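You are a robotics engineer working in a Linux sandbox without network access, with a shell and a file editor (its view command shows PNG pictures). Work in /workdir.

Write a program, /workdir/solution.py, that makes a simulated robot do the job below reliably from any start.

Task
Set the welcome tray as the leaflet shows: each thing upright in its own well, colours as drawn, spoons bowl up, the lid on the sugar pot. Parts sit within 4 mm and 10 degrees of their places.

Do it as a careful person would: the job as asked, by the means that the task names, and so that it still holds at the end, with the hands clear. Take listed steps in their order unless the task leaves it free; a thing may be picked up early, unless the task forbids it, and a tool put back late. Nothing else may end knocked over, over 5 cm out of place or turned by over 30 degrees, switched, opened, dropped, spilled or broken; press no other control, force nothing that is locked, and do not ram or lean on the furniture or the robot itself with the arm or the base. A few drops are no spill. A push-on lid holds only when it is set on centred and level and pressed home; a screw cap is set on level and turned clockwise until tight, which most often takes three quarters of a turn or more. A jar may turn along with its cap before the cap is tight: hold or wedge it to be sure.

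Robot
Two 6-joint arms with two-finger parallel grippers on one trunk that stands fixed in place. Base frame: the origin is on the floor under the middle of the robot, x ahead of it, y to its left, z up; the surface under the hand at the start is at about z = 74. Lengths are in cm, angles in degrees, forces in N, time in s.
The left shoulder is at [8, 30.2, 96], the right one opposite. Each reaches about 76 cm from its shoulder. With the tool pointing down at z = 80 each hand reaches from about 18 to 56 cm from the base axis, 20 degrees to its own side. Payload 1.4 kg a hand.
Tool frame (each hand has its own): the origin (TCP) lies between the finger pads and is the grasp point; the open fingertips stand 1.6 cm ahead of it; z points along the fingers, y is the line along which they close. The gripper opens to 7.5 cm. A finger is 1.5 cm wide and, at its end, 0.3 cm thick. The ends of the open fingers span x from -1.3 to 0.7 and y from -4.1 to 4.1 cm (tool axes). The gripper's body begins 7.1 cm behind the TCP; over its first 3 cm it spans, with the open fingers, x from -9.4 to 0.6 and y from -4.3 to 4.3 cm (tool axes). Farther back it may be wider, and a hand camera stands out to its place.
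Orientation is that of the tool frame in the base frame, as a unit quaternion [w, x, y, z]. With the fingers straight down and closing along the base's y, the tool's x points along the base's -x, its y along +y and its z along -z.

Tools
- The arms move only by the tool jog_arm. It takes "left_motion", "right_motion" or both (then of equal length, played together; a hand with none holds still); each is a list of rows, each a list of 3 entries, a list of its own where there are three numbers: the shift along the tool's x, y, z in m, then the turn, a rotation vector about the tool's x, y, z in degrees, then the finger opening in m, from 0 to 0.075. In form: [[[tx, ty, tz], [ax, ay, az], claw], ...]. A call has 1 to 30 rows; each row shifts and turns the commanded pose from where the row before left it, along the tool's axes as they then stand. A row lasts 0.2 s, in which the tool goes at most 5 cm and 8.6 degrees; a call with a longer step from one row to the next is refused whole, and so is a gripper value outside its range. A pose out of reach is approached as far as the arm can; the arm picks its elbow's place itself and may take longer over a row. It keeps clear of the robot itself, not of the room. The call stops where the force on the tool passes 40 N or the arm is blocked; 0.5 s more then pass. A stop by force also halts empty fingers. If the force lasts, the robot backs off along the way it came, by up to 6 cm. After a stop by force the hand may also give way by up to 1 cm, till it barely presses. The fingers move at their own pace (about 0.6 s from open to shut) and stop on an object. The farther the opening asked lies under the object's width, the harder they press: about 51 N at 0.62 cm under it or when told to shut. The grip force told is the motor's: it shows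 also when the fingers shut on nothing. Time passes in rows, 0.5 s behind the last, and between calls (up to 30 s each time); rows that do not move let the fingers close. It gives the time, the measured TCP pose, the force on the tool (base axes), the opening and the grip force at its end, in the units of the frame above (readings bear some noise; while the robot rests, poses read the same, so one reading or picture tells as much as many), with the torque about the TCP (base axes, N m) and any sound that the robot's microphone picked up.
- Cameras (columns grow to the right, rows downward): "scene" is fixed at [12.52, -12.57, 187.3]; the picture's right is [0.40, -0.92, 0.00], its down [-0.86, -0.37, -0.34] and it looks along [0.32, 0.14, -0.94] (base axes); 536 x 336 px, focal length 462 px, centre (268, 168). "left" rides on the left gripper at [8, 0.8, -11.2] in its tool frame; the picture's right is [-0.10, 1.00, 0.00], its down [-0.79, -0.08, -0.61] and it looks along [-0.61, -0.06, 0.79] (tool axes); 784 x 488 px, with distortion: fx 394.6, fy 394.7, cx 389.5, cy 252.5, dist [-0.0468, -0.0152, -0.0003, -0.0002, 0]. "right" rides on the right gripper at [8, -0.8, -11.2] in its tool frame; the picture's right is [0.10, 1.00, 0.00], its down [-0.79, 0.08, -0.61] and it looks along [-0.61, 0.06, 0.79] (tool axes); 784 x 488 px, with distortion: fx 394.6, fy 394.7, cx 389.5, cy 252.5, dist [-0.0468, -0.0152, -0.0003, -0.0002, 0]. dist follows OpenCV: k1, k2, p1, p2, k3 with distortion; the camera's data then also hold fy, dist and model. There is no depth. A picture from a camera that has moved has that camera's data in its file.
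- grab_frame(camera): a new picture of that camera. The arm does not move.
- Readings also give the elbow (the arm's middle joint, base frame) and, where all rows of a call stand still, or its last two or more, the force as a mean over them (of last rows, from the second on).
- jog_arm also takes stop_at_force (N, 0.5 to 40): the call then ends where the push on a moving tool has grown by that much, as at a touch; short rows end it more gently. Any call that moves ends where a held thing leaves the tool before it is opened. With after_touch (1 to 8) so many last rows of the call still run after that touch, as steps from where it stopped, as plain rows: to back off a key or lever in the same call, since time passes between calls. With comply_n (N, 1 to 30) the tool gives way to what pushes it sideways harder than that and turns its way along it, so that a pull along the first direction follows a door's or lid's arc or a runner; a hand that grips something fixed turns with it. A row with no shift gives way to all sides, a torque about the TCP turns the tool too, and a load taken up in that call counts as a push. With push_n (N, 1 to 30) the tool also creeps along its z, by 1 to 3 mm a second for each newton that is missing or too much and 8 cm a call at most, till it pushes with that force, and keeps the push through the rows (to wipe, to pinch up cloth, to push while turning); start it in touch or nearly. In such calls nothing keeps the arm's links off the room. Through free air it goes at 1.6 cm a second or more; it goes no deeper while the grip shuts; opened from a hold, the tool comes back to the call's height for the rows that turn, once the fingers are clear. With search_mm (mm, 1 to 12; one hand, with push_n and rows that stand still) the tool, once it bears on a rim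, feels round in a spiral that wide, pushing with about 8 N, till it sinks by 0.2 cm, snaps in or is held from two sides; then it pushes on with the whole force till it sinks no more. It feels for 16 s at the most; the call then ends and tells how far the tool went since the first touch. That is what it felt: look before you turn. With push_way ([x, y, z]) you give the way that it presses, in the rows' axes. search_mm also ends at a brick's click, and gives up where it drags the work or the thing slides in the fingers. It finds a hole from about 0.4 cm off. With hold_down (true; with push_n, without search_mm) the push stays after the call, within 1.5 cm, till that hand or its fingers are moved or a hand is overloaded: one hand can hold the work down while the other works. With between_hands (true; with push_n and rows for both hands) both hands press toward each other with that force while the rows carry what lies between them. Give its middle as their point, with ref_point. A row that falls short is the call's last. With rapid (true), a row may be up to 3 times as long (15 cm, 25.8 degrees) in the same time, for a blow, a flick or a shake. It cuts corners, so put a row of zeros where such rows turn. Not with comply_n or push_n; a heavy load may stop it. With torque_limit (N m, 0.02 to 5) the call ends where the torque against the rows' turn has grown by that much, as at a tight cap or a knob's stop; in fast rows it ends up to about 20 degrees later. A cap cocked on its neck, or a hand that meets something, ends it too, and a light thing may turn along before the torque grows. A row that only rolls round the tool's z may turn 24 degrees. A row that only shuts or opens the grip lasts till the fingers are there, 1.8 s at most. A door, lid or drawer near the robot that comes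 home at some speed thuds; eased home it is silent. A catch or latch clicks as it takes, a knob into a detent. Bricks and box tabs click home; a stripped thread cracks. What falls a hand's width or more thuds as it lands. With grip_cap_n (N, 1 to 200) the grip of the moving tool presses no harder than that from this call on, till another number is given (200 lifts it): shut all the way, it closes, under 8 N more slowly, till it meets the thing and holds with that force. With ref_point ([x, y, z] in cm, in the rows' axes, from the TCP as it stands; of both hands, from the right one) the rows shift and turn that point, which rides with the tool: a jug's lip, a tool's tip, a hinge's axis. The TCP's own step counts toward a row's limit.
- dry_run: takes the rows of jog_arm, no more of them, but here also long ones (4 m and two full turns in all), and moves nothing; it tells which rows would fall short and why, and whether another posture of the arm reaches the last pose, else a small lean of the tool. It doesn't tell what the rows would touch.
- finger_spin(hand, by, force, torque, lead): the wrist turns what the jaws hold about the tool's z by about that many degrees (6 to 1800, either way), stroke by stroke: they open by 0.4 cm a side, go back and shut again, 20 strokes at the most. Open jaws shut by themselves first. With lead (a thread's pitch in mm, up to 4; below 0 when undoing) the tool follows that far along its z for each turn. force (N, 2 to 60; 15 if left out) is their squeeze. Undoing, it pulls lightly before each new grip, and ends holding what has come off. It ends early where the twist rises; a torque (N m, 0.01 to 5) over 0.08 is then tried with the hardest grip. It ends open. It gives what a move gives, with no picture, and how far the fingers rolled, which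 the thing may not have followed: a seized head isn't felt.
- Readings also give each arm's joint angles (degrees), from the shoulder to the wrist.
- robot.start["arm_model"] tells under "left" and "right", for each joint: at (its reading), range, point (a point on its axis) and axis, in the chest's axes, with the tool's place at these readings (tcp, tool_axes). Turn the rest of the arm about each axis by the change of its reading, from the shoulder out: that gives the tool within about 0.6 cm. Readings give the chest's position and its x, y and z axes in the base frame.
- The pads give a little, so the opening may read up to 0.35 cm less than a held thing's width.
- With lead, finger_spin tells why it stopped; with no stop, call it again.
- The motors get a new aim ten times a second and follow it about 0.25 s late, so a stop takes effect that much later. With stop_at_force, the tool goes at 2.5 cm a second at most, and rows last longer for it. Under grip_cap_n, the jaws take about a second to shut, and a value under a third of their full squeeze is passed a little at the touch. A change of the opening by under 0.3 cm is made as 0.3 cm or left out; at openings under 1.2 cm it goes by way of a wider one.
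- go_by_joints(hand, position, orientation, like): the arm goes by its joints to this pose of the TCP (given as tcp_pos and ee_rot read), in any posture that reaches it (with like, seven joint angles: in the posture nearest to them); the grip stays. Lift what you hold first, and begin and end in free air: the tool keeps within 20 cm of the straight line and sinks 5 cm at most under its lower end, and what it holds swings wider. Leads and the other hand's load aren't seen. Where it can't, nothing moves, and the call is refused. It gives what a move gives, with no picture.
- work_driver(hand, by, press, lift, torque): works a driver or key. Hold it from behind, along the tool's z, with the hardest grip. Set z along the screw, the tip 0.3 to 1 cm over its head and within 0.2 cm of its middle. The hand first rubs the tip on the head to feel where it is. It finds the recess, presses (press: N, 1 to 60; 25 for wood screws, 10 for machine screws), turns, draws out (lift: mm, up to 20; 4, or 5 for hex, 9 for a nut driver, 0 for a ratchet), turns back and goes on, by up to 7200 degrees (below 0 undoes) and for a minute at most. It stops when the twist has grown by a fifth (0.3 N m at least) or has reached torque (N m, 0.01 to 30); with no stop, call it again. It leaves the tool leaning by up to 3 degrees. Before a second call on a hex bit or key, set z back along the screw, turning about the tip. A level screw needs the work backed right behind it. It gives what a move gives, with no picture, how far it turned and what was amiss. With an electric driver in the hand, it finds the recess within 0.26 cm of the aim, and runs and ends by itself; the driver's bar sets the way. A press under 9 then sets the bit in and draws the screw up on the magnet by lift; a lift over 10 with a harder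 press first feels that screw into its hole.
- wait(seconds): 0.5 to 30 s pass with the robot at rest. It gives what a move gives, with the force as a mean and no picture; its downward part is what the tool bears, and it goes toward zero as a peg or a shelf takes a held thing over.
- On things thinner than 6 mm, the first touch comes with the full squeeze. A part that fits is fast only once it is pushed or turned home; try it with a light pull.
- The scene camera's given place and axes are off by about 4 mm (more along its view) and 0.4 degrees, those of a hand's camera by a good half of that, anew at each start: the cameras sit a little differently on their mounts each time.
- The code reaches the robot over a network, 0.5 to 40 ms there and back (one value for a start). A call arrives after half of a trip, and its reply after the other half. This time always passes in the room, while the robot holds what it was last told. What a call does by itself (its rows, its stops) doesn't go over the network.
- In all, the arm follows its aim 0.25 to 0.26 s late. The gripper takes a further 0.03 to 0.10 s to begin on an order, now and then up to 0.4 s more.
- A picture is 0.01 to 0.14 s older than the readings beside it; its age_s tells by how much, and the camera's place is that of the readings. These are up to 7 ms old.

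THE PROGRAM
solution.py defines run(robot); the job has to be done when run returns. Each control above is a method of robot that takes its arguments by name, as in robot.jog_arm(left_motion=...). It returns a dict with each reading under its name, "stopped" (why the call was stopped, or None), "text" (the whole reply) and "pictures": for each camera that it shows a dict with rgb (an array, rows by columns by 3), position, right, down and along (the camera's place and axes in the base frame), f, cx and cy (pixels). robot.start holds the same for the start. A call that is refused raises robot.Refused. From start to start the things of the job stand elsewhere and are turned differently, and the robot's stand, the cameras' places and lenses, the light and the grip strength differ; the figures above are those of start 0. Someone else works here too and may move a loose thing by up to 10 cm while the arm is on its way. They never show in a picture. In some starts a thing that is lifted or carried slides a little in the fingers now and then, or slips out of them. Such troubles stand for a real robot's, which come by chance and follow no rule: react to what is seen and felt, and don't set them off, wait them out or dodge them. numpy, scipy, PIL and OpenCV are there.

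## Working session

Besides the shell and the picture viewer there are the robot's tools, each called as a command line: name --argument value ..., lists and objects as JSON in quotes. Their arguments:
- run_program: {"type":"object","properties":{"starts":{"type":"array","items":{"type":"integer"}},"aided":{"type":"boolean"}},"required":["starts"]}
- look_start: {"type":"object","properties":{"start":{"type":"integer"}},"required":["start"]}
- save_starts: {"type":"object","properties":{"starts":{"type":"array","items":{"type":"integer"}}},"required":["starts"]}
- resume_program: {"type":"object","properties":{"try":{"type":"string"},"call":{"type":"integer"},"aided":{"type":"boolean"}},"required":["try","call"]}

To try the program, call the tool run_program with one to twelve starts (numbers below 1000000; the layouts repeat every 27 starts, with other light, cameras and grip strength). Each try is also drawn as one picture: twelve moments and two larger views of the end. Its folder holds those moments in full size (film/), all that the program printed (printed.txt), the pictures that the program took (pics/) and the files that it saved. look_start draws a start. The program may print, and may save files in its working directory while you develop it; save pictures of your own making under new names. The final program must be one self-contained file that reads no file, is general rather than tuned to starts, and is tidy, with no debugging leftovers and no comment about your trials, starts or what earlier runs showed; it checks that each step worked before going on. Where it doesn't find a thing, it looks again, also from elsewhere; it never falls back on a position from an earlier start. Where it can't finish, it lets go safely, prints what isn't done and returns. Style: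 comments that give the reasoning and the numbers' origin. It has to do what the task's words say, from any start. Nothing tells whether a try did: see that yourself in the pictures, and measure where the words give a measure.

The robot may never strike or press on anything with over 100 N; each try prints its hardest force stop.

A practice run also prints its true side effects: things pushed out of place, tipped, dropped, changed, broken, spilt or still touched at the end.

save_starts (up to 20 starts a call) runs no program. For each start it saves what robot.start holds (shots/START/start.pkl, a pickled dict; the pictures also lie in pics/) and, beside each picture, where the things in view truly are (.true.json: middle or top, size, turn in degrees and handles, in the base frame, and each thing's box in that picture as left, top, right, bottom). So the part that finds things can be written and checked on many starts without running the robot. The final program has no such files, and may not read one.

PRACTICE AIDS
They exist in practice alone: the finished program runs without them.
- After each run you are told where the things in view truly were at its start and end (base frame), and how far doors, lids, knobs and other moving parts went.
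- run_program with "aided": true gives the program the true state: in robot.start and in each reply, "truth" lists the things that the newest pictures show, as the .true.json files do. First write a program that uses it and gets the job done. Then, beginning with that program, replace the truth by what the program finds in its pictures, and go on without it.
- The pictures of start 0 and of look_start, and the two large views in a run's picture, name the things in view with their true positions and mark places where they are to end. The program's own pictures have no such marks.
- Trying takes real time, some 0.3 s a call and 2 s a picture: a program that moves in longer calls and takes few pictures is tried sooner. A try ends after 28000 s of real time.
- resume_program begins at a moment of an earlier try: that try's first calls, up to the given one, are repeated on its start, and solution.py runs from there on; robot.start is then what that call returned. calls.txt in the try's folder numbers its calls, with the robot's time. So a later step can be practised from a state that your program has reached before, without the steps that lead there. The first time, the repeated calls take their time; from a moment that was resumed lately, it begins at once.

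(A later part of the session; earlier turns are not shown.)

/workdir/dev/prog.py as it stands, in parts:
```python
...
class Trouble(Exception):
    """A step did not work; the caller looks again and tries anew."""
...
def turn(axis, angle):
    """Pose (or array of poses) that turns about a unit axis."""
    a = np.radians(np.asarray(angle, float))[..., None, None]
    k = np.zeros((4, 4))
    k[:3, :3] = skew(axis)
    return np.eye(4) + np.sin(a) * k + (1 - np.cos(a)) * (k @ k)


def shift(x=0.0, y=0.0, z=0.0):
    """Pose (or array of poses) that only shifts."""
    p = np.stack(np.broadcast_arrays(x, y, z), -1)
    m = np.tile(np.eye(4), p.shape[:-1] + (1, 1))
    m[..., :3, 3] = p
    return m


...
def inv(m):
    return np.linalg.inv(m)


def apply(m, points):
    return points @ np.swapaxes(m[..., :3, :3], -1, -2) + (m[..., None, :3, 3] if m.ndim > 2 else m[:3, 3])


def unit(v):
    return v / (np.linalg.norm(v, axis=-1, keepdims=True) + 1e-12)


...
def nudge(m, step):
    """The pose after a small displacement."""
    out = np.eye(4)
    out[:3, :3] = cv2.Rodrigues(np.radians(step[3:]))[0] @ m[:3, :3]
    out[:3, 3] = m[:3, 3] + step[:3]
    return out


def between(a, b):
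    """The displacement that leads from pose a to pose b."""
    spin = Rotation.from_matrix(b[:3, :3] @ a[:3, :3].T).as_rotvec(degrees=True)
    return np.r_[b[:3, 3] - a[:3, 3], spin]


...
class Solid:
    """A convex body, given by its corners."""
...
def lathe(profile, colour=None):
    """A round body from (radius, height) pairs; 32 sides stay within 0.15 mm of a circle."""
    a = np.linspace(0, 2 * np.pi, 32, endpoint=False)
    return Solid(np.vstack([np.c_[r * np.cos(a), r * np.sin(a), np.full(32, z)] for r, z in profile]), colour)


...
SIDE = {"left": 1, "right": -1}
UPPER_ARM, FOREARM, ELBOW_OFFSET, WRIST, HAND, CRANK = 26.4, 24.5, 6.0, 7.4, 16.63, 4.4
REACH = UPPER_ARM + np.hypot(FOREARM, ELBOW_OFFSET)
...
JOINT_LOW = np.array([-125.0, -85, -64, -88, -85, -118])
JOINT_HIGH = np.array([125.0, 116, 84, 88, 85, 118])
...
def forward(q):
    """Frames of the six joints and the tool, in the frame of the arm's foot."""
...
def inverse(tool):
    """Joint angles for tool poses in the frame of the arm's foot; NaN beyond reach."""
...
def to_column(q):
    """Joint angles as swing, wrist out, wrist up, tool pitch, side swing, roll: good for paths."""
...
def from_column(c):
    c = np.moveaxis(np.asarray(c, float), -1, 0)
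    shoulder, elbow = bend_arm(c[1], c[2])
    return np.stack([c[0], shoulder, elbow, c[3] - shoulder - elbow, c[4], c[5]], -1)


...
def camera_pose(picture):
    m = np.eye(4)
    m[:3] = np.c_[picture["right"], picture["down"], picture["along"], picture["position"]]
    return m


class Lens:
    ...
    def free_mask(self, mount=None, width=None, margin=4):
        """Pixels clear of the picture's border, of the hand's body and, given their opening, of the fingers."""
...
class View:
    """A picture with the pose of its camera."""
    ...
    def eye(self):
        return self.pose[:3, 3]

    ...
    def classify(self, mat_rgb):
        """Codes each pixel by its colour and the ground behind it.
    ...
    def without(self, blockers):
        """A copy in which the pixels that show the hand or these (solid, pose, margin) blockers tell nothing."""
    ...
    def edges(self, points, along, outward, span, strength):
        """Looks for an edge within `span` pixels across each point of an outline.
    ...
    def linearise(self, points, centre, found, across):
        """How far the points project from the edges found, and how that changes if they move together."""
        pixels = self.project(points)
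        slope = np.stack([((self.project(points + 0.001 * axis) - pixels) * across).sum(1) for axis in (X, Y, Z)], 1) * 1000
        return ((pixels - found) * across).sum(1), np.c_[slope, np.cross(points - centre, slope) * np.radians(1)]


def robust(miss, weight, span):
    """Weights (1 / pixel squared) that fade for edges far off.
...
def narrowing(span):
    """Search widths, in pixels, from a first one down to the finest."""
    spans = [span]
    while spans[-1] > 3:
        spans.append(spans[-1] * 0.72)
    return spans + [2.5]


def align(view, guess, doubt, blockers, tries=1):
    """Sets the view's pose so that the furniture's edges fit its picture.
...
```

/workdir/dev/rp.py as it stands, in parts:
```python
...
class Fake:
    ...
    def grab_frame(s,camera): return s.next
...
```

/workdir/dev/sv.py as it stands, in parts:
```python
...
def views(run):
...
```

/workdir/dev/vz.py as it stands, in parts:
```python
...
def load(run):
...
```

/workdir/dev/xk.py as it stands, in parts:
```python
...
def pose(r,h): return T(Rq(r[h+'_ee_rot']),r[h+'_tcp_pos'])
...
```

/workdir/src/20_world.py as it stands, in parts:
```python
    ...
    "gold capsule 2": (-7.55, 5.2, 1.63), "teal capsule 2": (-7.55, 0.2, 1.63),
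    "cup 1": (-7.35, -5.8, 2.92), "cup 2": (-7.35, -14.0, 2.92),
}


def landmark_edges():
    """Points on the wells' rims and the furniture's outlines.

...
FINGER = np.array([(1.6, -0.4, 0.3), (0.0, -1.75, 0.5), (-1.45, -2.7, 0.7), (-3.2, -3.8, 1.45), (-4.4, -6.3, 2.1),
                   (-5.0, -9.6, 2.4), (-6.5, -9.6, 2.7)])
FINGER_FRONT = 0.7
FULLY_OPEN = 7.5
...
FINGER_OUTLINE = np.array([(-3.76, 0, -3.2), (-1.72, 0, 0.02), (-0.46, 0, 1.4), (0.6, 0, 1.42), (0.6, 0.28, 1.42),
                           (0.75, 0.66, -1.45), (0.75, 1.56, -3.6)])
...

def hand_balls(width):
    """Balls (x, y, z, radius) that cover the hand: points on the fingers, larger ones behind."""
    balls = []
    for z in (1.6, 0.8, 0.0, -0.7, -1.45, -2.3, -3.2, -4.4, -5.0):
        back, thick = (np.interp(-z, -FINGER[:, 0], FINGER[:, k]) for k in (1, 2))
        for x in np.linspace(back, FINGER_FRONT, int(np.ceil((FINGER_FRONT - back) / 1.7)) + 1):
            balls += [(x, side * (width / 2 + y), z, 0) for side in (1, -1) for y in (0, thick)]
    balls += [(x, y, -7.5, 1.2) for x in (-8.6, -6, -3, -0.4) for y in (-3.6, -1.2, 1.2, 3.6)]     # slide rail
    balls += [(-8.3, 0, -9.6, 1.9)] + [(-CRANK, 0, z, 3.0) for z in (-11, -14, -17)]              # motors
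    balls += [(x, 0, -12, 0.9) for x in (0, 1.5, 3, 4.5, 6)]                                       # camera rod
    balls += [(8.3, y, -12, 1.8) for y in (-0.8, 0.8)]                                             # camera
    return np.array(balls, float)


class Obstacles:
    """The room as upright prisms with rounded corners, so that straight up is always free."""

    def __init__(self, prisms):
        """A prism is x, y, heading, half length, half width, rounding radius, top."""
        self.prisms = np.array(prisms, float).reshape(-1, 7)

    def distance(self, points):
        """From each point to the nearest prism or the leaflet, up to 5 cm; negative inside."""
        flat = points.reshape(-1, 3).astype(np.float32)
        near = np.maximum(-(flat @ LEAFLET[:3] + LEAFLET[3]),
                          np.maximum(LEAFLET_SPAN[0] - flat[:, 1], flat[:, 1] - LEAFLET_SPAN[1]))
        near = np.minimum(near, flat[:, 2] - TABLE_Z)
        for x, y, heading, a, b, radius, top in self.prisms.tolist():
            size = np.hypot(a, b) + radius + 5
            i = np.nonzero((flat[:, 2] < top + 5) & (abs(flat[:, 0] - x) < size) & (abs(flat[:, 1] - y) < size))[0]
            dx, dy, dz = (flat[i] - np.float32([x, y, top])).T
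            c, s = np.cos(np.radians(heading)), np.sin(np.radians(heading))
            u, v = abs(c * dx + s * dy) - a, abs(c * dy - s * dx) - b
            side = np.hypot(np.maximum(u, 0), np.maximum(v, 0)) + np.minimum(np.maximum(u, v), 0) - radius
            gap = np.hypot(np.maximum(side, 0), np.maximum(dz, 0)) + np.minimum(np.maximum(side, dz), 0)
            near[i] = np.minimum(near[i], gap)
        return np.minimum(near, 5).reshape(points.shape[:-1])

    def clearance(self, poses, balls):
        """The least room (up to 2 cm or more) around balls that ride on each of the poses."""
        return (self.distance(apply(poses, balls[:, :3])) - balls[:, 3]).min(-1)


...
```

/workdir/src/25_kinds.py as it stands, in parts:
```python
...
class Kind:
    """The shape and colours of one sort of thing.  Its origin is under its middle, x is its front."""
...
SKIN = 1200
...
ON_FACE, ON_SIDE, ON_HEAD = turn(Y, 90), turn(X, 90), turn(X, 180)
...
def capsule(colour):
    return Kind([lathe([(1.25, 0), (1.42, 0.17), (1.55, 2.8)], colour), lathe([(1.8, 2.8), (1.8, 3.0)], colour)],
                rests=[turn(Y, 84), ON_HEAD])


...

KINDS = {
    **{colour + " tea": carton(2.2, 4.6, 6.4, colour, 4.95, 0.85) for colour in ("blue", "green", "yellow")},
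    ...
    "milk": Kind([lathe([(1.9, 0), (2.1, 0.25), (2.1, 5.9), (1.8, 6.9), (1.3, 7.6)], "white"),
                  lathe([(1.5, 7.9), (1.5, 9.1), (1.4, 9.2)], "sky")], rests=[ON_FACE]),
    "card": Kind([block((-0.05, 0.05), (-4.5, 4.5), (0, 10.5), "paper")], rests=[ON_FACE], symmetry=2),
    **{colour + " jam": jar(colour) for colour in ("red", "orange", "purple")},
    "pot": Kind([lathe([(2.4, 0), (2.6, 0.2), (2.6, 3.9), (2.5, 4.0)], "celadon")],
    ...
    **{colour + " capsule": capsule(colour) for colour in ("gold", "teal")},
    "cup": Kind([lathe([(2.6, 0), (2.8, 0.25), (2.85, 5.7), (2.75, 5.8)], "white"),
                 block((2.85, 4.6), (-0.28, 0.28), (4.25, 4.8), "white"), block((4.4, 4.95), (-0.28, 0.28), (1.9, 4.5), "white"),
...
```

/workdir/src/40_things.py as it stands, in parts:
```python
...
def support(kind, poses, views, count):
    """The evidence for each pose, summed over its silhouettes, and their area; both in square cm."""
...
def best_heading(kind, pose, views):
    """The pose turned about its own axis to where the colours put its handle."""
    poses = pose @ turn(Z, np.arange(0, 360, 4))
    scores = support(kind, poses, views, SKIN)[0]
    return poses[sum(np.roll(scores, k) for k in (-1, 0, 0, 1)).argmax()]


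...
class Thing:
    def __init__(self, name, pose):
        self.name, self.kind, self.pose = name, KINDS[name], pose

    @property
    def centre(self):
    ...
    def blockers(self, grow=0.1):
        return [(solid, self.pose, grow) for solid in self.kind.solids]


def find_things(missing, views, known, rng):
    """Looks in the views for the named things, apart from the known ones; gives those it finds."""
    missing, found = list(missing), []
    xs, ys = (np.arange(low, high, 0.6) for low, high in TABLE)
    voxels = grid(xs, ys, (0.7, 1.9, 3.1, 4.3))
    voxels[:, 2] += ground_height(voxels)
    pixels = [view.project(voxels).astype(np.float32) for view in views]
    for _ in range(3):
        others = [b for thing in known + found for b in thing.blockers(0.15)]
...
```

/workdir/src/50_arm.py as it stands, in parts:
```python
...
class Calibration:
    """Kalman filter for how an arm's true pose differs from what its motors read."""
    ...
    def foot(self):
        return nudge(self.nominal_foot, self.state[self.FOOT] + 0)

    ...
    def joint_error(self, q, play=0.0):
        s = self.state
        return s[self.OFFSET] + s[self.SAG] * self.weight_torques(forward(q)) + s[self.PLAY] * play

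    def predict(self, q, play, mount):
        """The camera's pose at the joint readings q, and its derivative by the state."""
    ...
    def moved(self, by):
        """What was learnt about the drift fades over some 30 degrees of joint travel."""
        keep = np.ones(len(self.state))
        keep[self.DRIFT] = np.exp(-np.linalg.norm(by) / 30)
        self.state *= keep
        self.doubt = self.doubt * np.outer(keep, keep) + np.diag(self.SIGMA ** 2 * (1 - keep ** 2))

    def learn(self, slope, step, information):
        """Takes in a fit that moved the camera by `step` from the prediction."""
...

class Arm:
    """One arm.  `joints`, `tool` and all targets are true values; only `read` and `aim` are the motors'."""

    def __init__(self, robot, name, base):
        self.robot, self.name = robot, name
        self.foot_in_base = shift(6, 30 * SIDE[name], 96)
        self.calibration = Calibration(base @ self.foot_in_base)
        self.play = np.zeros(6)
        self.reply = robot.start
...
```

```bash
cd /workdir; mv src/60_survey_tmp.py dev/old_survey.py
python - <<'EOF'
import re
p='/workdir/src/50_arm.py'
s=open(p).read()
head=s[:s.index('class Arm:')]
head=head.replace("self.state[self.FOOT] + 0)","self.state[self.FOOT])")
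body='''# Friction leaves each joint about so many degrees short of its aim.
LAG = np.array([0.1, 0.32, 0.16, 0.2, 0.2, 0.13])


class Arm:
    """One arm.  `joints`, `tool` and all targets are true values; only `read` and `aim` are the motors'."""

    def __init__(self, robot, name, base):
        self.robot, self.name = robot, name
        self.foot_in_base = shift(6, 30 * SIDE[name], 96)
        self.calibration = Calibration(base @ self.foot_in_base)
        self.play, self.bias = np.zeros(6), np.zeros(6)
        self.reply = robot.start
        self.read = self.aim = self.to_joints(self.reading())
        self.width = self.opening = min(robot.start[name + "_width"], FULLY_OPEN)
        picture = robot.start["pictures"][name]
        self.lens = Lens(picture)
        self.given_mount = inv(self.reading()) @ camera_pose(picture)
        self.mount = self.given_mount       # the camera's true pose on the fingers' frame
        self.mat_rgb = None
        self.load = self.hold = None        # the thing in the hand, and its pose in the tool's frame
        self.parked = False

    def reading(self):
        w, x, y, z = self.reply[self.name + "_ee_rot"]
        m = shift(*self.reply[self.name + "_tcp_pos"])
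        m[:3, :3] = Rotation.from_quat([x, y, z, w]).as_matrix()
        return m

    def to_joints(self, tool_in_base):
        return inverse(inv(self.foot_in_base) @ tool_in_base)

    def note(self, read):
        """Takes a new joint reading.  Backlash changes sides within 0.3 degrees of travel."""
        if np.isfinite(read).all():
            self.play = np.clip(self.play + (read - self.read) / 0.3, -1, 1)
            self.calibration.moved(read - self.read)
            self.read = read

    @property
    def flange(self):
        """From the end of the kinematic chain to the fingers' frame."""
        return self.calibration.mount_error @ self.given_mount @ inv(self.mount)

    @property
    def tool(self):
        return self.calibration.predict(self.read, self.play, self.given_mount)[0] @ inv(self.mount)

    @property
    def joints(self):
        return self.read + self.calibration.joint_error(self.read, self.play)

    def pose_at(self, q):
        return self.calibration.foot @ forward(q)[6] @ self.flange

    def solve(self, tools):
        return inverse(inv(self.calibration.foot) @ tools @ inv(self.flange))

    def slack(self, q):
        """Degrees to the nearest joint stop; -inf beyond reach."""
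        read = q - self.calibration.state[Calibration.OFFSET]
        return np.nan_to_num(np.minimum(read - JOINT_LOW, JOINT_HIGH - read).min(-1), nan=-np.inf)

    def within_reach(self, column):
        """Joint angles for column coordinates; the wrist is drawn in and tilted where it has to be."""
        column = np.array(column)
        column[..., 1] = np.minimum(column[..., 1], np.sqrt(np.maximum((REACH - 0.4) ** 2 - column[..., 2] ** 2, 0)))
        q = from_column(column)
        offset = self.calibration.state[Calibration.OFFSET]
        q[..., 3] = np.clip(q[..., 3], JOINT_LOW[3] + offset[3] + 1, JOINT_HIGH[3] + offset[3] - 1)
        return q

    def raised(self, q, by):
        return self.within_reach(to_column(q) + (0, 0, by, 0, 0, 0))

    def for_motors(self, q):
        return q - self.calibration.joint_error(q, self.play)

    def rows(self, aims):
        tools = forward(np.vstack([self.aim, aims]))[6]
        steps = inv(tools[:-1]) @ tools[1:]
        spins = Rotation.from_matrix(steps[:, :3, :3]).as_rotvec(degrees=True)
        return {self.name + "_motion": [[(s[:3, 3] / 100).tolist(), r.tolist(), self.opening / 100]
                                        for s, r in zip(steps, spins)]}

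    def send(self, aims, **options):
        """Plays motor aims, one a row; raises Trouble if the arm was stopped or fell short."""
        self.parked = False
        for k in range(0, len(aims), 30):
            part = aims[k:k + 30]
            self.reply = self.robot.jog_arm(**self.rows(part), **options)
            self.width = self.reply[self.name + "_width"]
            self.note(self.to_joints(self.reading()))
            self.aim = part[-1]
            if self.reply["stopped"] or "out of reach" in self.reply["text"]:
                self.aim = self.read
                raise Trouble(f"the {self.name} arm was stopped: {self.reply['stopped'] or 'out of reach'}")

    def paced(self, aims, pace):
        """Rows along a dense path of motor aims, of `pace` cm or 7.5 degrees at most.

        They start gently and end more gently still, so that the soft arm comes to rest without swinging.
        """
        aims = np.vstack([self.aim, aims])
        tools = forward(aims)[6]
        steps = inv(tools[:-1]) @ tools[1:]
        spin = np.degrees(Rotation.from_matrix(steps[:, :3, :3]).magnitude())
        time = np.r_[0, np.cumsum(np.maximum(np.linalg.norm(steps[:, :3, 3], axis=1) / pace, spin / 7.5) + 1e-6)]
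        for count in itertools.count(2):
            k = np.arange(count)
            ticks = np.cumsum(np.minimum(np.minimum((k + 1) / 2.5, ((count - k) / 3.5) ** 1.5), 1))
            if ticks[-1] >= time[-1]:
                ticks = np.r_[ticks / ticks[-1], 1] * time[-1]
                return np.stack([np.interp(ticks, time, column) for column in aims.T], 1)

    def follow(self, path, pace=4.0):
        """Travels along a dense path of joint angles."""
        self.send(self.paced(self.for_motors(path) + self.bias, pace))
        # What friction doesn't explain of the lag is the load's weight, or an aim lost in a stop.
        self.bias += 0.25 * (self.aim - self.read - LAG * self.play - self.bias)

    def glide(self, target, pace=1.2):
        """Moves the tool straight to a pose near by, leading each joint by its lag."""
        here = self.tool
        step = between(here, target)
        path = self.solve(np.array([nudge(here, t * step) for t in np.linspace(0, 1, 7)]))
        if self.slack(path[1:]).min() < -4 or not np.isfinite(path).all():
            raise Trouble(f"the {self.name} arm does not reach there")
        travel = self.for_motors(path[1:]) - self.for_motors(path[0])
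        lead, way = self.aim - self.read - self.bias, np.sign(travel[-1])
        # A joint that goes on the same way keeps the lag it shows.  One that turns back gets less
        # than the usual lag, so that it rather falls short than overshoots.
        missing = np.maximum(0.8 * LAG - lead * way, 0) * np.minimum(abs(travel[-1]) / 0.12, 1)
        self.send(self.paced(self.aim + travel + way * missing, pace))

    def relax(self):
        """Takes off whatever push the arm exerts; friction keeps it where it is."""
        self.send(self.paced([self.read + self.bias], 1.0))

    def open(self, opening):
        self.opening = float(min(opening, FULLY_OPEN))
        self.send([self.aim] * 2)

    def shut(self, force):
        self.opening = 0.0
        self.send([self.aim] * 4, grip_cap_n=force)

    def allows(self, path):
        """Whether the controller, which keeps the arm off the robot itself, would follow this path."""
        aims = self.paced(self.for_motors(path) + self.bias, 2.5)
        aims = aims[np.unique(np.linspace(0, len(aims) - 1, 30).round().astype(int))]
        try:
            return "fall short" not in self.robot.dry_run(**self.rows(aims))["text"]
        except self.robot.Refused:
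            return False

    def balls(self):
        """Balls that cover the hand and what it holds."""
        balls = hand_balls(max(self.width, self.opening))
        if self.load:
            points = apply(self.hold, self.load.kind.bumpers)
            balls = np.vstack([balls, np.c_[points, np.zeros(len(points))]])
        return balls

    def look(self, blockers):
        """Takes a picture, finds the camera's true pose from it and improves the calibration."""
        picture = self.robot.grab_frame(camera=self.name)["pictures"][self.name]
        self.note(self.to_joints(camera_pose(picture) @ inv(self.given_mount)))
        view = View(picture, None, self.mount, self.width)
        view.read, view.play = self.read, self.play
        if self.load:
            blockers = blockers + [(solid, self.tool @ self.hold, 0.4) for solid in self.load.kind.solids]
        cal = self.calibration
        guess, slope = cal.predict(self.read, self.play, self.given_mount)
        doubt = slope @ cal.doubt @ slope.T
        unsure = np.sqrt(np.trace(doubt[3:, 3:]))
        for tries, wider in ((60 if unsure > 2 else 8 if unsure > 0.6 else 1, 1), (12, 6)):
            information, count, share = align(view, guess, wider * doubt, blockers, tries)
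            # While the arm is uncalibrated, only a wide view of the wells rules out a false fit.
            if share > 0.5 and count > (120 if unsure > 2 else 20 * wider ** 0.5):
                cal.learn(slope, between(guess, view.pose), information)
                break
        view.pose = cal.predict(self.read, self.play, self.given_mount)[0]
        self.mat_rgb = view.classify(self.mat_rgb)
        return view

    def realign(self, view, blockers):
        """Sets the pose of an earlier view anew, with all that has been learnt since."""
        cal = copy.deepcopy(self.calibration)
        cal.moved(np.inf)
        guess, slope = cal.predict(view.read, view.play, self.given_mount)
        if align(view, guess, slope @ cal.doubt @ slope.T, blockers)[2] < 0.5:
            view.pose = guess
        self.mat_rgb = view.classify(self.mat_rgb)

    def find_fingers(self, views):
        """Fits the camera's place on the hand to the open fingers, which alone stay sharp in the views' mean."""
        mean = copy.copy(views[0])
        mean.rgb = np.mean([view.rgb for view in views], 0, dtype=np.float32)
        mean.free, mean.pose = self.lens.free_mask(), self.given_mount.copy()
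        parts = []
        for side in (1, -1):
            corners = (FINGER_OUTLINE + self.width / 2 * Y) * (1, side, 1)
            for a, b, count in zip(corners, corners[1:], (14, 8, 3, 2, 10, 16)):
                parts += [(a + (b - a) * (k + 0.5) / count, side * unit(b - a)) for k in range(count)]
        points, along = np.array(parts).transpose(1, 0, 2)
        outward = unit(np.cross(along, points - mean.eye))
        outward *= np.sign(outward[25, 2])          # point 25 is on a fingertip's end
        for span in narrowing(14) + [2.5] * 2:
            found, across, weight = mean.edges(points, along, outward, span, lambda c, *_: -c.sum(-1) / 1.7)
            miss, slope = mean.linearise(points, mean.eye, found, across)
            slope, w, firm = slope[:, :3], robust(miss, weight, span), np.eye(3) / 0.25 ** 2
            pull = slope.T * w @ miss + firm @ (self.given_mount[:3, 3] - mean.eye)
            mean.pose[:3, 3] += np.linalg.solve(slope.T * w @ slope + firm, pull)
        self.mount = mean.pose


def route(arm, start, end, room, balls, margin=1.5):
    """A dense path of joint angles between two postures that keeps clear of the room, or None.

    The lowest path is preferred, since a thing that slips out of the fingers then falls least.
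    """
    a, b = to_column(start), to_column(end)
    ends = arm.pose_at(np.array([start, end]))
    clear = np.minimum(room.clearance(ends, balls), margin) - 0.1
    for rise, pull_in in ((0, 0), (2, 0), (4, 0), (6, 0), (8, 0), (11, 0), (8, 6), (12, 6), (15, 10), (18, 14)):
        top = max(a[2], b[2]) + rise
        first, last = a.copy(), b.copy()
        first[2] = last[2] = top
        t = np.linspace(0, 1, 36)[:, None]
        across = first + (last - first) * t - pull_in * np.sin(np.pi * t) * (0, 1, 0, 0, 0, 0)
        up, down = (np.linspace(*pair, 2 + int(abs(pair[0][2] - pair[1][2]))) for pair in ((a, first), (last, b)))
        path = arm.within_reach(np.vstack([up, across, down]))
        path[0], path[-1] = start, end
        if arm.slack(path[2:-2]).min() < min(0, *arm.slack(path[[0, -1]])) or not np.isfinite(path).all():
            continue
        # Near its ends a path may be as tight as they are.
        poses = arm.pose_at(path)
        aside = np.linalg.norm(poses[:, None, :2, 3] - ends[:, :2, 3], axis=-1) + abs(path[:, None, 5] - path[[0, -1], 5]) / 10
        if (room.clearance(poses, balls) >= np.minimum((clear + 0.5 * np.maximum(aside - 0.3, 0)).min(1), margin)).all():
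            return path
    return None
'''
open(p,'w').write(head+body)

p='/workdir/src/20_world.py'
s=open(p).read()
a=s.index('def hand_balls(width):'); b=s.index('class Obstacles:')
s=s[:a]+'''def shut_hand():
    """Balls (x, y, z, radius, finger) that cover the hand: points on the fingers, larger ones behind."""
    balls = []
    for z in (1.6, 0.8, 0.0, -0.7, -1.45, -2.3, -3.2, -4.4, -5.0):
        back, thick = (np.interp(-z, -FINGER[:, 0], FINGER[:, k]) for k in (1, 2))
        for x in np.linspace(back, FINGER_FRONT, int(np.ceil((FINGER_FRONT - back) / 1.7)) + 1):
            balls += [(x, side * y, z, 0, side) for side in (1, -1) for y in (0, thick)]
    balls += [(x, y, -7.5, 1.2, 0) for x in (-8.6, -6, -3, -0.4) for y in (-3.6, -1.2, 1.2, 3.6)]      # slide rail
    balls += [(-8.3, 0, -9.6, 1.9, 0)] + [(-CRANK, 0, z, 3.0, 0) for z in (-11, -14, -17)]            # motors
    balls += [(x, 0, -12, 0.9, 0) for x in (0, 1.5, 3, 4.5, 6)]                                        # camera rod
    balls += [(8.3, y, -12, 1.8, 0) for y in (-0.8, 0.8)]                                              # camera
    return np.array(balls, float)


SHUT_HAND = shut_hand()


def hand_balls(width):
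    """The hand's balls (x, y, z, radius) at an opening, or at each of an array of openings."""
    return SHUT_HAND[:, :4] + np.asarray(width)[..., None, None] / 2 * SHUT_HAND[:, 4:] * (0, 1, 0, 0)


'''+s[b:]
s=s.replace("return (self.distance(apply(poses, balls[:, :3])) - balls[:, 3]).min(-1)","return (self.distance(apply(poses, balls[..., :3])) - balls[..., 3]).min(-1)")
s=s.replace('''    "cup 1": (-7.35, -5.8, 2.92), "cup 2": (-7.35, -14.0, 2.92),
}
''','''    "cup 1": (-7.35, -5.8, 2.92), "cup 2": (-7.35, -14.0, 2.92),
}
WELL_DEPTH = 1.5
# The rack's slots hold the spoons and the card: x, y and the height of their floors.
RACK_SLOTS = [("spoon", 9.27, -22.75, 75.6), ("spoon", 9.27, -27.55, 75.6), ("card", 9.07, -36.75, 75.6)]
''')
open(p,'w').write(s)

p='/workdir/src/25_kinds.py'
s=open(p).read()
s=s.replace('''lathe([(1.5, 7.9), (1.5, 9.1), (1.4, 9.2)], "sky")''','''lathe([(1.42, 8.05), (1.42, 9.1), (1.35, 9.2)], "sky")''')
s=s.replace('''lathe([(1.25, 0), (1.42, 0.17), (1.55, 2.8)], colour), lathe([(1.8, 2.8), (1.8, 3.0)], colour)''','''lathe([(1.25, 0), (1.42, 0.17), (1.55, 2.88)], colour), lathe([(1.8, 2.88), (1.8, 3.0)], colour)''')
a=s.index('    "cup": Kind(')
s=s[:a]+'''    "cup": Kind([lathe([(2.65, 0), (2.85, 0.25), (2.85, 5.7), (2.8, 5.8)], "white"), *HANDLE.solids],
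                rests=[turn(X, 90) @ turn(Z, a) for a in (-35, 90, 215)] + [ON_HEAD], symmetry=1, rims=(2.62,)),
}
'''
s=s.replace('''KINDS = {''','''def slab(corners, thickness, colour):
    """A plate with these (x, z) corners."""
    return Solid([(x, side * thickness / 2, z) for x, z in corners for side in (1, -1)], colour)


HANDLE = Kind([slab(corners, 0.55, "white") for corners in (
    [(2.85, 4.3), (2.85, 4.85), (4.4, 4.85), (4.4, 4.3)], [(4.4, 1.8), (4.4, 4.85), (4.95, 4.3), (4.95, 2.35)],
    [(2.85, 1.8), (2.85, 2.35), (4.4, 2.35), (4.4, 1.8)])])
KINDS = {''')
s=s.replace('''rests=[ON_FACE], symmetry=2),
    **{colour + " jam"''','''rests=[ON_FACE], symmetry=2),
    **{colour + " jam"''')
open(p,'w').write(s)

p='/workdir/src/40_things.py'
s=open(p).read()
s=s.replace('''    """The pose turned about its own axis to where the colours put its handle."""
    poses = pose @ turn(Z, np.arange(0, 360, 4))
    scores = support(kind, poses, views, SKIN)[0]
''','''    """A cup's pose turned to where its handle shows beside it; the glossy wall itself tells little."""
    poses = pose @ turn(Z, np.arange(0, 360, 4))
    scores = support(HANDLE, poses, [view.without([(kind.solids[0], pose, 0.15)]) for view in views], 400)[0]
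''')
s=s.replace('''        self.name, self.kind, self.pose = name, KINDS[name], pose
''','''        self.name, self.kind, self.pose = name, KINDS[name], pose
        self.home = None            # the step of the leaflet that it fulfils
''')
s=s.replace('''        return [(solid, self.pose, grow) for solid in self.kind.solids]
''','''        return [(solid, self.pose, grow) for solid in self.kind.solids]

    def prisms(self):
        """For each solid the circle or the rectangle round its plan, whichever is smaller."""
        for solid in self.kind.solids:
            corners = apply(self.pose, solid.corners)
            plan, top = corners[:, :2].astype(np.float32), corners[:, 2].max()
            middle, radius = cv2.minEnclosingCircle(plan)
            centre, (a, b), heading = cv2.minAreaRect(plan)
            yield (*middle, 0, 0, 0, radius, top) if np.pi * radius ** 2 < a * b else (*centre, heading, a / 2, b / 2, 0, top)
''')
open(p,'w').write(s)
EOF
cd dev; python build.py; export OMP_NUM_THREADS=1; (python d1.py 0 1 3 4 6 7 > /tmp/o1 &  python d1.py 9 12 13 15 16 17 19 > /tmp/o2; wait); cat /tmp/o1 /tmp/o2
```

```text
0 17 1+22s green tea e[-0.47  0.05 -0.  ] tilt 0/0 yaw 6 m0.42 s0.45 | yellow tea e[-0.98  0.28  0.  ] tilt 0/0 yaw -3 m0.63 s0.61 | shortbread e[-0.77  0.3  -0.01] tilt 0/0 yaw -5 m0.75 s0.53 | shortbread e[-0.88  0.21  0.01] tilt 0/0 yaw 1 m0.76 s0.65 | red jam e[-0.88  0.27 -0.  ] tilt 0/0 yaw 0 m0.70 s0.61 | gold capsule e[-0.9   0.21  0.01] tilt 0/0 yaw 0 m0.83 s0.71 | teal capsule e[-1.04  0.19  0.01] tilt 0/0 yaw 0 m0.67 s0.55 | gold capsule e[-0.9   0.3   0.01] tilt 0/0 yaw 0 m0.70 s0.61 | teal capsule e[-0.8   0.28  0.07] tilt 3/0 yaw 0 m0.74 s0.80 | cup e[-0.2   0.42  0.12] tilt 5/0 yaw -0 m0.59 s0.68 | [lid [-16.7 -26.   76.6] t0 m0.54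 s0.84] | [pot [-17.9 -18.3  77.2] t0 m0.23 s0.79]
1 17 1+23s [lid [  4.5 -38.8  76.5] t0 m0.57 s0.50] | [pot [-18.9 -11.6  77.2] t0 m0.33 s0.77]
3 17 1+20s green tea e[0.05 0.23 0.  ] tilt 90/90 yaw 0 m0.47 s0.34 | [lid [ -3.4 -42.5  76.7] t3 m0.65 s0.71] | [pot [  4.2 -38.7  77.2] t0 m0.31 s0.67]
4 17 1+18s gold capsule e[-0.68  0.12 -0.1 ] tilt 180/84 yaw 0 m0.57 s0.59 | cup e[-0.03  1.51  0.48] tilt 21/22 yaw -78 m0.65 s0.70 | [lid [  0.2 -28.9  76.6] t0 m0.59 s0.84] | [pot [-21.7  -5.2  77. ] t23 m0.57 s0.76]
6 17 1+22s shortbread e[-0.02  0.5  -0.36] tilt 3/0 yaw 1 m0.76 s0.67 | gold capsule e[-0.55  0.52  0.14] tilt 84/88 yaw 0 m0.57 s0.48 | [lid [  1.2 -33.3  76.6] t0 m0.60 s0.77] | [pot [ -9.9 -24.2  77.2] t0 m0.24 s0.73]
7 17 1+24s blue tea e[-0.79  0.55  0.01] tilt 0/0 yaw 4 m0.56 s0.58 | shortbread e[-0.76  0.06 -0.  ] tilt 0/0 yaw -2 m0.69 s0.66 | shortbread e[-0.83  0.23 -0.02] tilt 90/90 yaw 0 m0.76 s0.85 | teal capsule e[-0.58  0.34 -0.  ] tilt 180/88 yaw 0 m0.34 s0.52 | gold capsule e[-0.88  0.19  0.05] tilt 84/84 yaw 0 m0.73 s0.68 | [pot [-10.2 -38.6  77.2] t0 m0.35 s0.74] | [lid [-17.  -17.1  76.6] t0 m0.27 s0.82]
[-0.34  0.3   0.    0.04  0.    0.69  0.69] [0.1  0.05 0.02 0.04 0.   0.12 0.11]
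9 17 1+21s [lid [ -4.  -25.1  76.6] t0 m0.61 s0.83] | [pot [-16.9 -12.5  77.2] t0 m0.16 s0.75]
12 17 1+24s purple jam e[-0.49  0.68 -0.01] tilt 90/90 yaw 0 m0.17 s0.48 | cup e[-0.91  1.42 -0.12] tilt 24/21 yaw 82 m0.43 s0.57 | lid e[ 0.05  0.35 -0.02] tilt 22/32 yaw 0 m0.53 s0.49
13 17 1+20s [lid [ -0.8 -37.2  76.6] t0 m0.27 s0.93] | [pot [-15.6 -39.5  77.2] t0 m0.32 s0.62]
15 17 1+20s green tea e[ 0.05  0.98 -0.01] tilt 90/90 yaw 0 m0.42 s0.45 | milk e[-0.33  0.31  0.01] tilt 0/0 yaw 0 m0.21 s0.85 | gold capsule e[-9.25 10.33 -0.  ] tilt 4/0 yaw 0 m0.54 s0.56 | cup e[-0.34  0.31  0.14] tilt 21/22 yaw -1 m0.29 s0.75 | [lid [ -0.5 -44.   76. ] t25 m0.67 s0.59] | [gold capsule [  6.4 -34.9  78.5] t84 m0.49 s0.58] | [pot [ -6.5 -23.6  77.2] t0 m0.37 s0.72]
16 17 1+22s [pot [  0.5 -34.3  77.2] t0 m0.45 s0.72] | [lid [-21.2 -13.9  76.3] t31 m0.53 s0.61]
17 16 1+23s green tea e[-0.53  0.19  0.16] tilt 5/0 yaw 0 m0.48 s0.66 | MISSING red jam | cup e[-0.49  0.53  0.3 ] tilt 21/22 yaw -1 m0.63 s0.65 | [lid [  1.  -37.9  76.6] t0 m0.48 s0.84] | [pot [ -9.4 -37.5  77.2] t0 m0.19 s0.72]
19 16 1+21s shortbread e[-29.26  -6.34   0.01] tilt 0/0 yaw -1 m0.82 s0.88 | cup e[-0.5   0.54  0.3 ] tilt 18/22 yaw 4 m0.55 s0.50 | [lid [-18.7 -24.2  76.6] t0 m0.65 s0.74]
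[-0.33  0.3  -0.    0.04  0.    0.65  0.72] [0.07 0.06 0.01 0.03 0.   0.17 0.1 ]
```

```bash
cd /workdir; ls src; wc -l src/*; grep -n "def " src/50_arm.py
```

```text
10_geometry.py
20_world.py
22_colours.py
25_kinds.py
30_camera.py
40_things.py
50_arm.py
  194 src/10_geometry.py
  140 src/20_world.py
   77 src/22_colours.py
   96 src/25_kinds.py
  244 src/30_camera.py
  288 src/40_things.py
  322 src/50_arm.py
 1361 total
17:    def __init__(self, foot):
24:    def foot(self):
28:    def mount_error(self):
32:    def axes(frames):
35:    def weight_torques(self, frames):
45:    def joint_error(self, q, play=0.0):
49:    def predict(self, q, play, mount):
60:    def moved(self, by):
67:    def learn(self, slope, step, information):
88:    def __init__(self, robot, name, base):
104:    def reading(self):
110:    def to_joints(self, tool_in_base):
113:    def note(self, read):
121:    def flange(self):
126:    def tool(self):
130:    def joints(self):
133:    def pose_at(self, q):
136:    def solve(self, tools):
139:    def slack(self, q):
144:    def within_reach(self, column):
153:    def raised(self, q, by):
156:    def for_motors(self, q):
159:    def rows(self, aims):
166:    def send(self, aims, **options):
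179:    def paced(self, aims, pace):
196:    def follow(self, path, pace=4.0):
202:    def glide(self, target, pace=1.2):
216:    def relax(self):
220:    def open(self, opening):
224:    def shut(self, force):
228:    def allows(self, path):
237:    def balls(self):
245:    def look(self, blockers):
267:    def realign(self, view, blockers):
276:    def find_fingers(self, views):
298:def route(arm, start, end, room, balls, margin=1.5):
```

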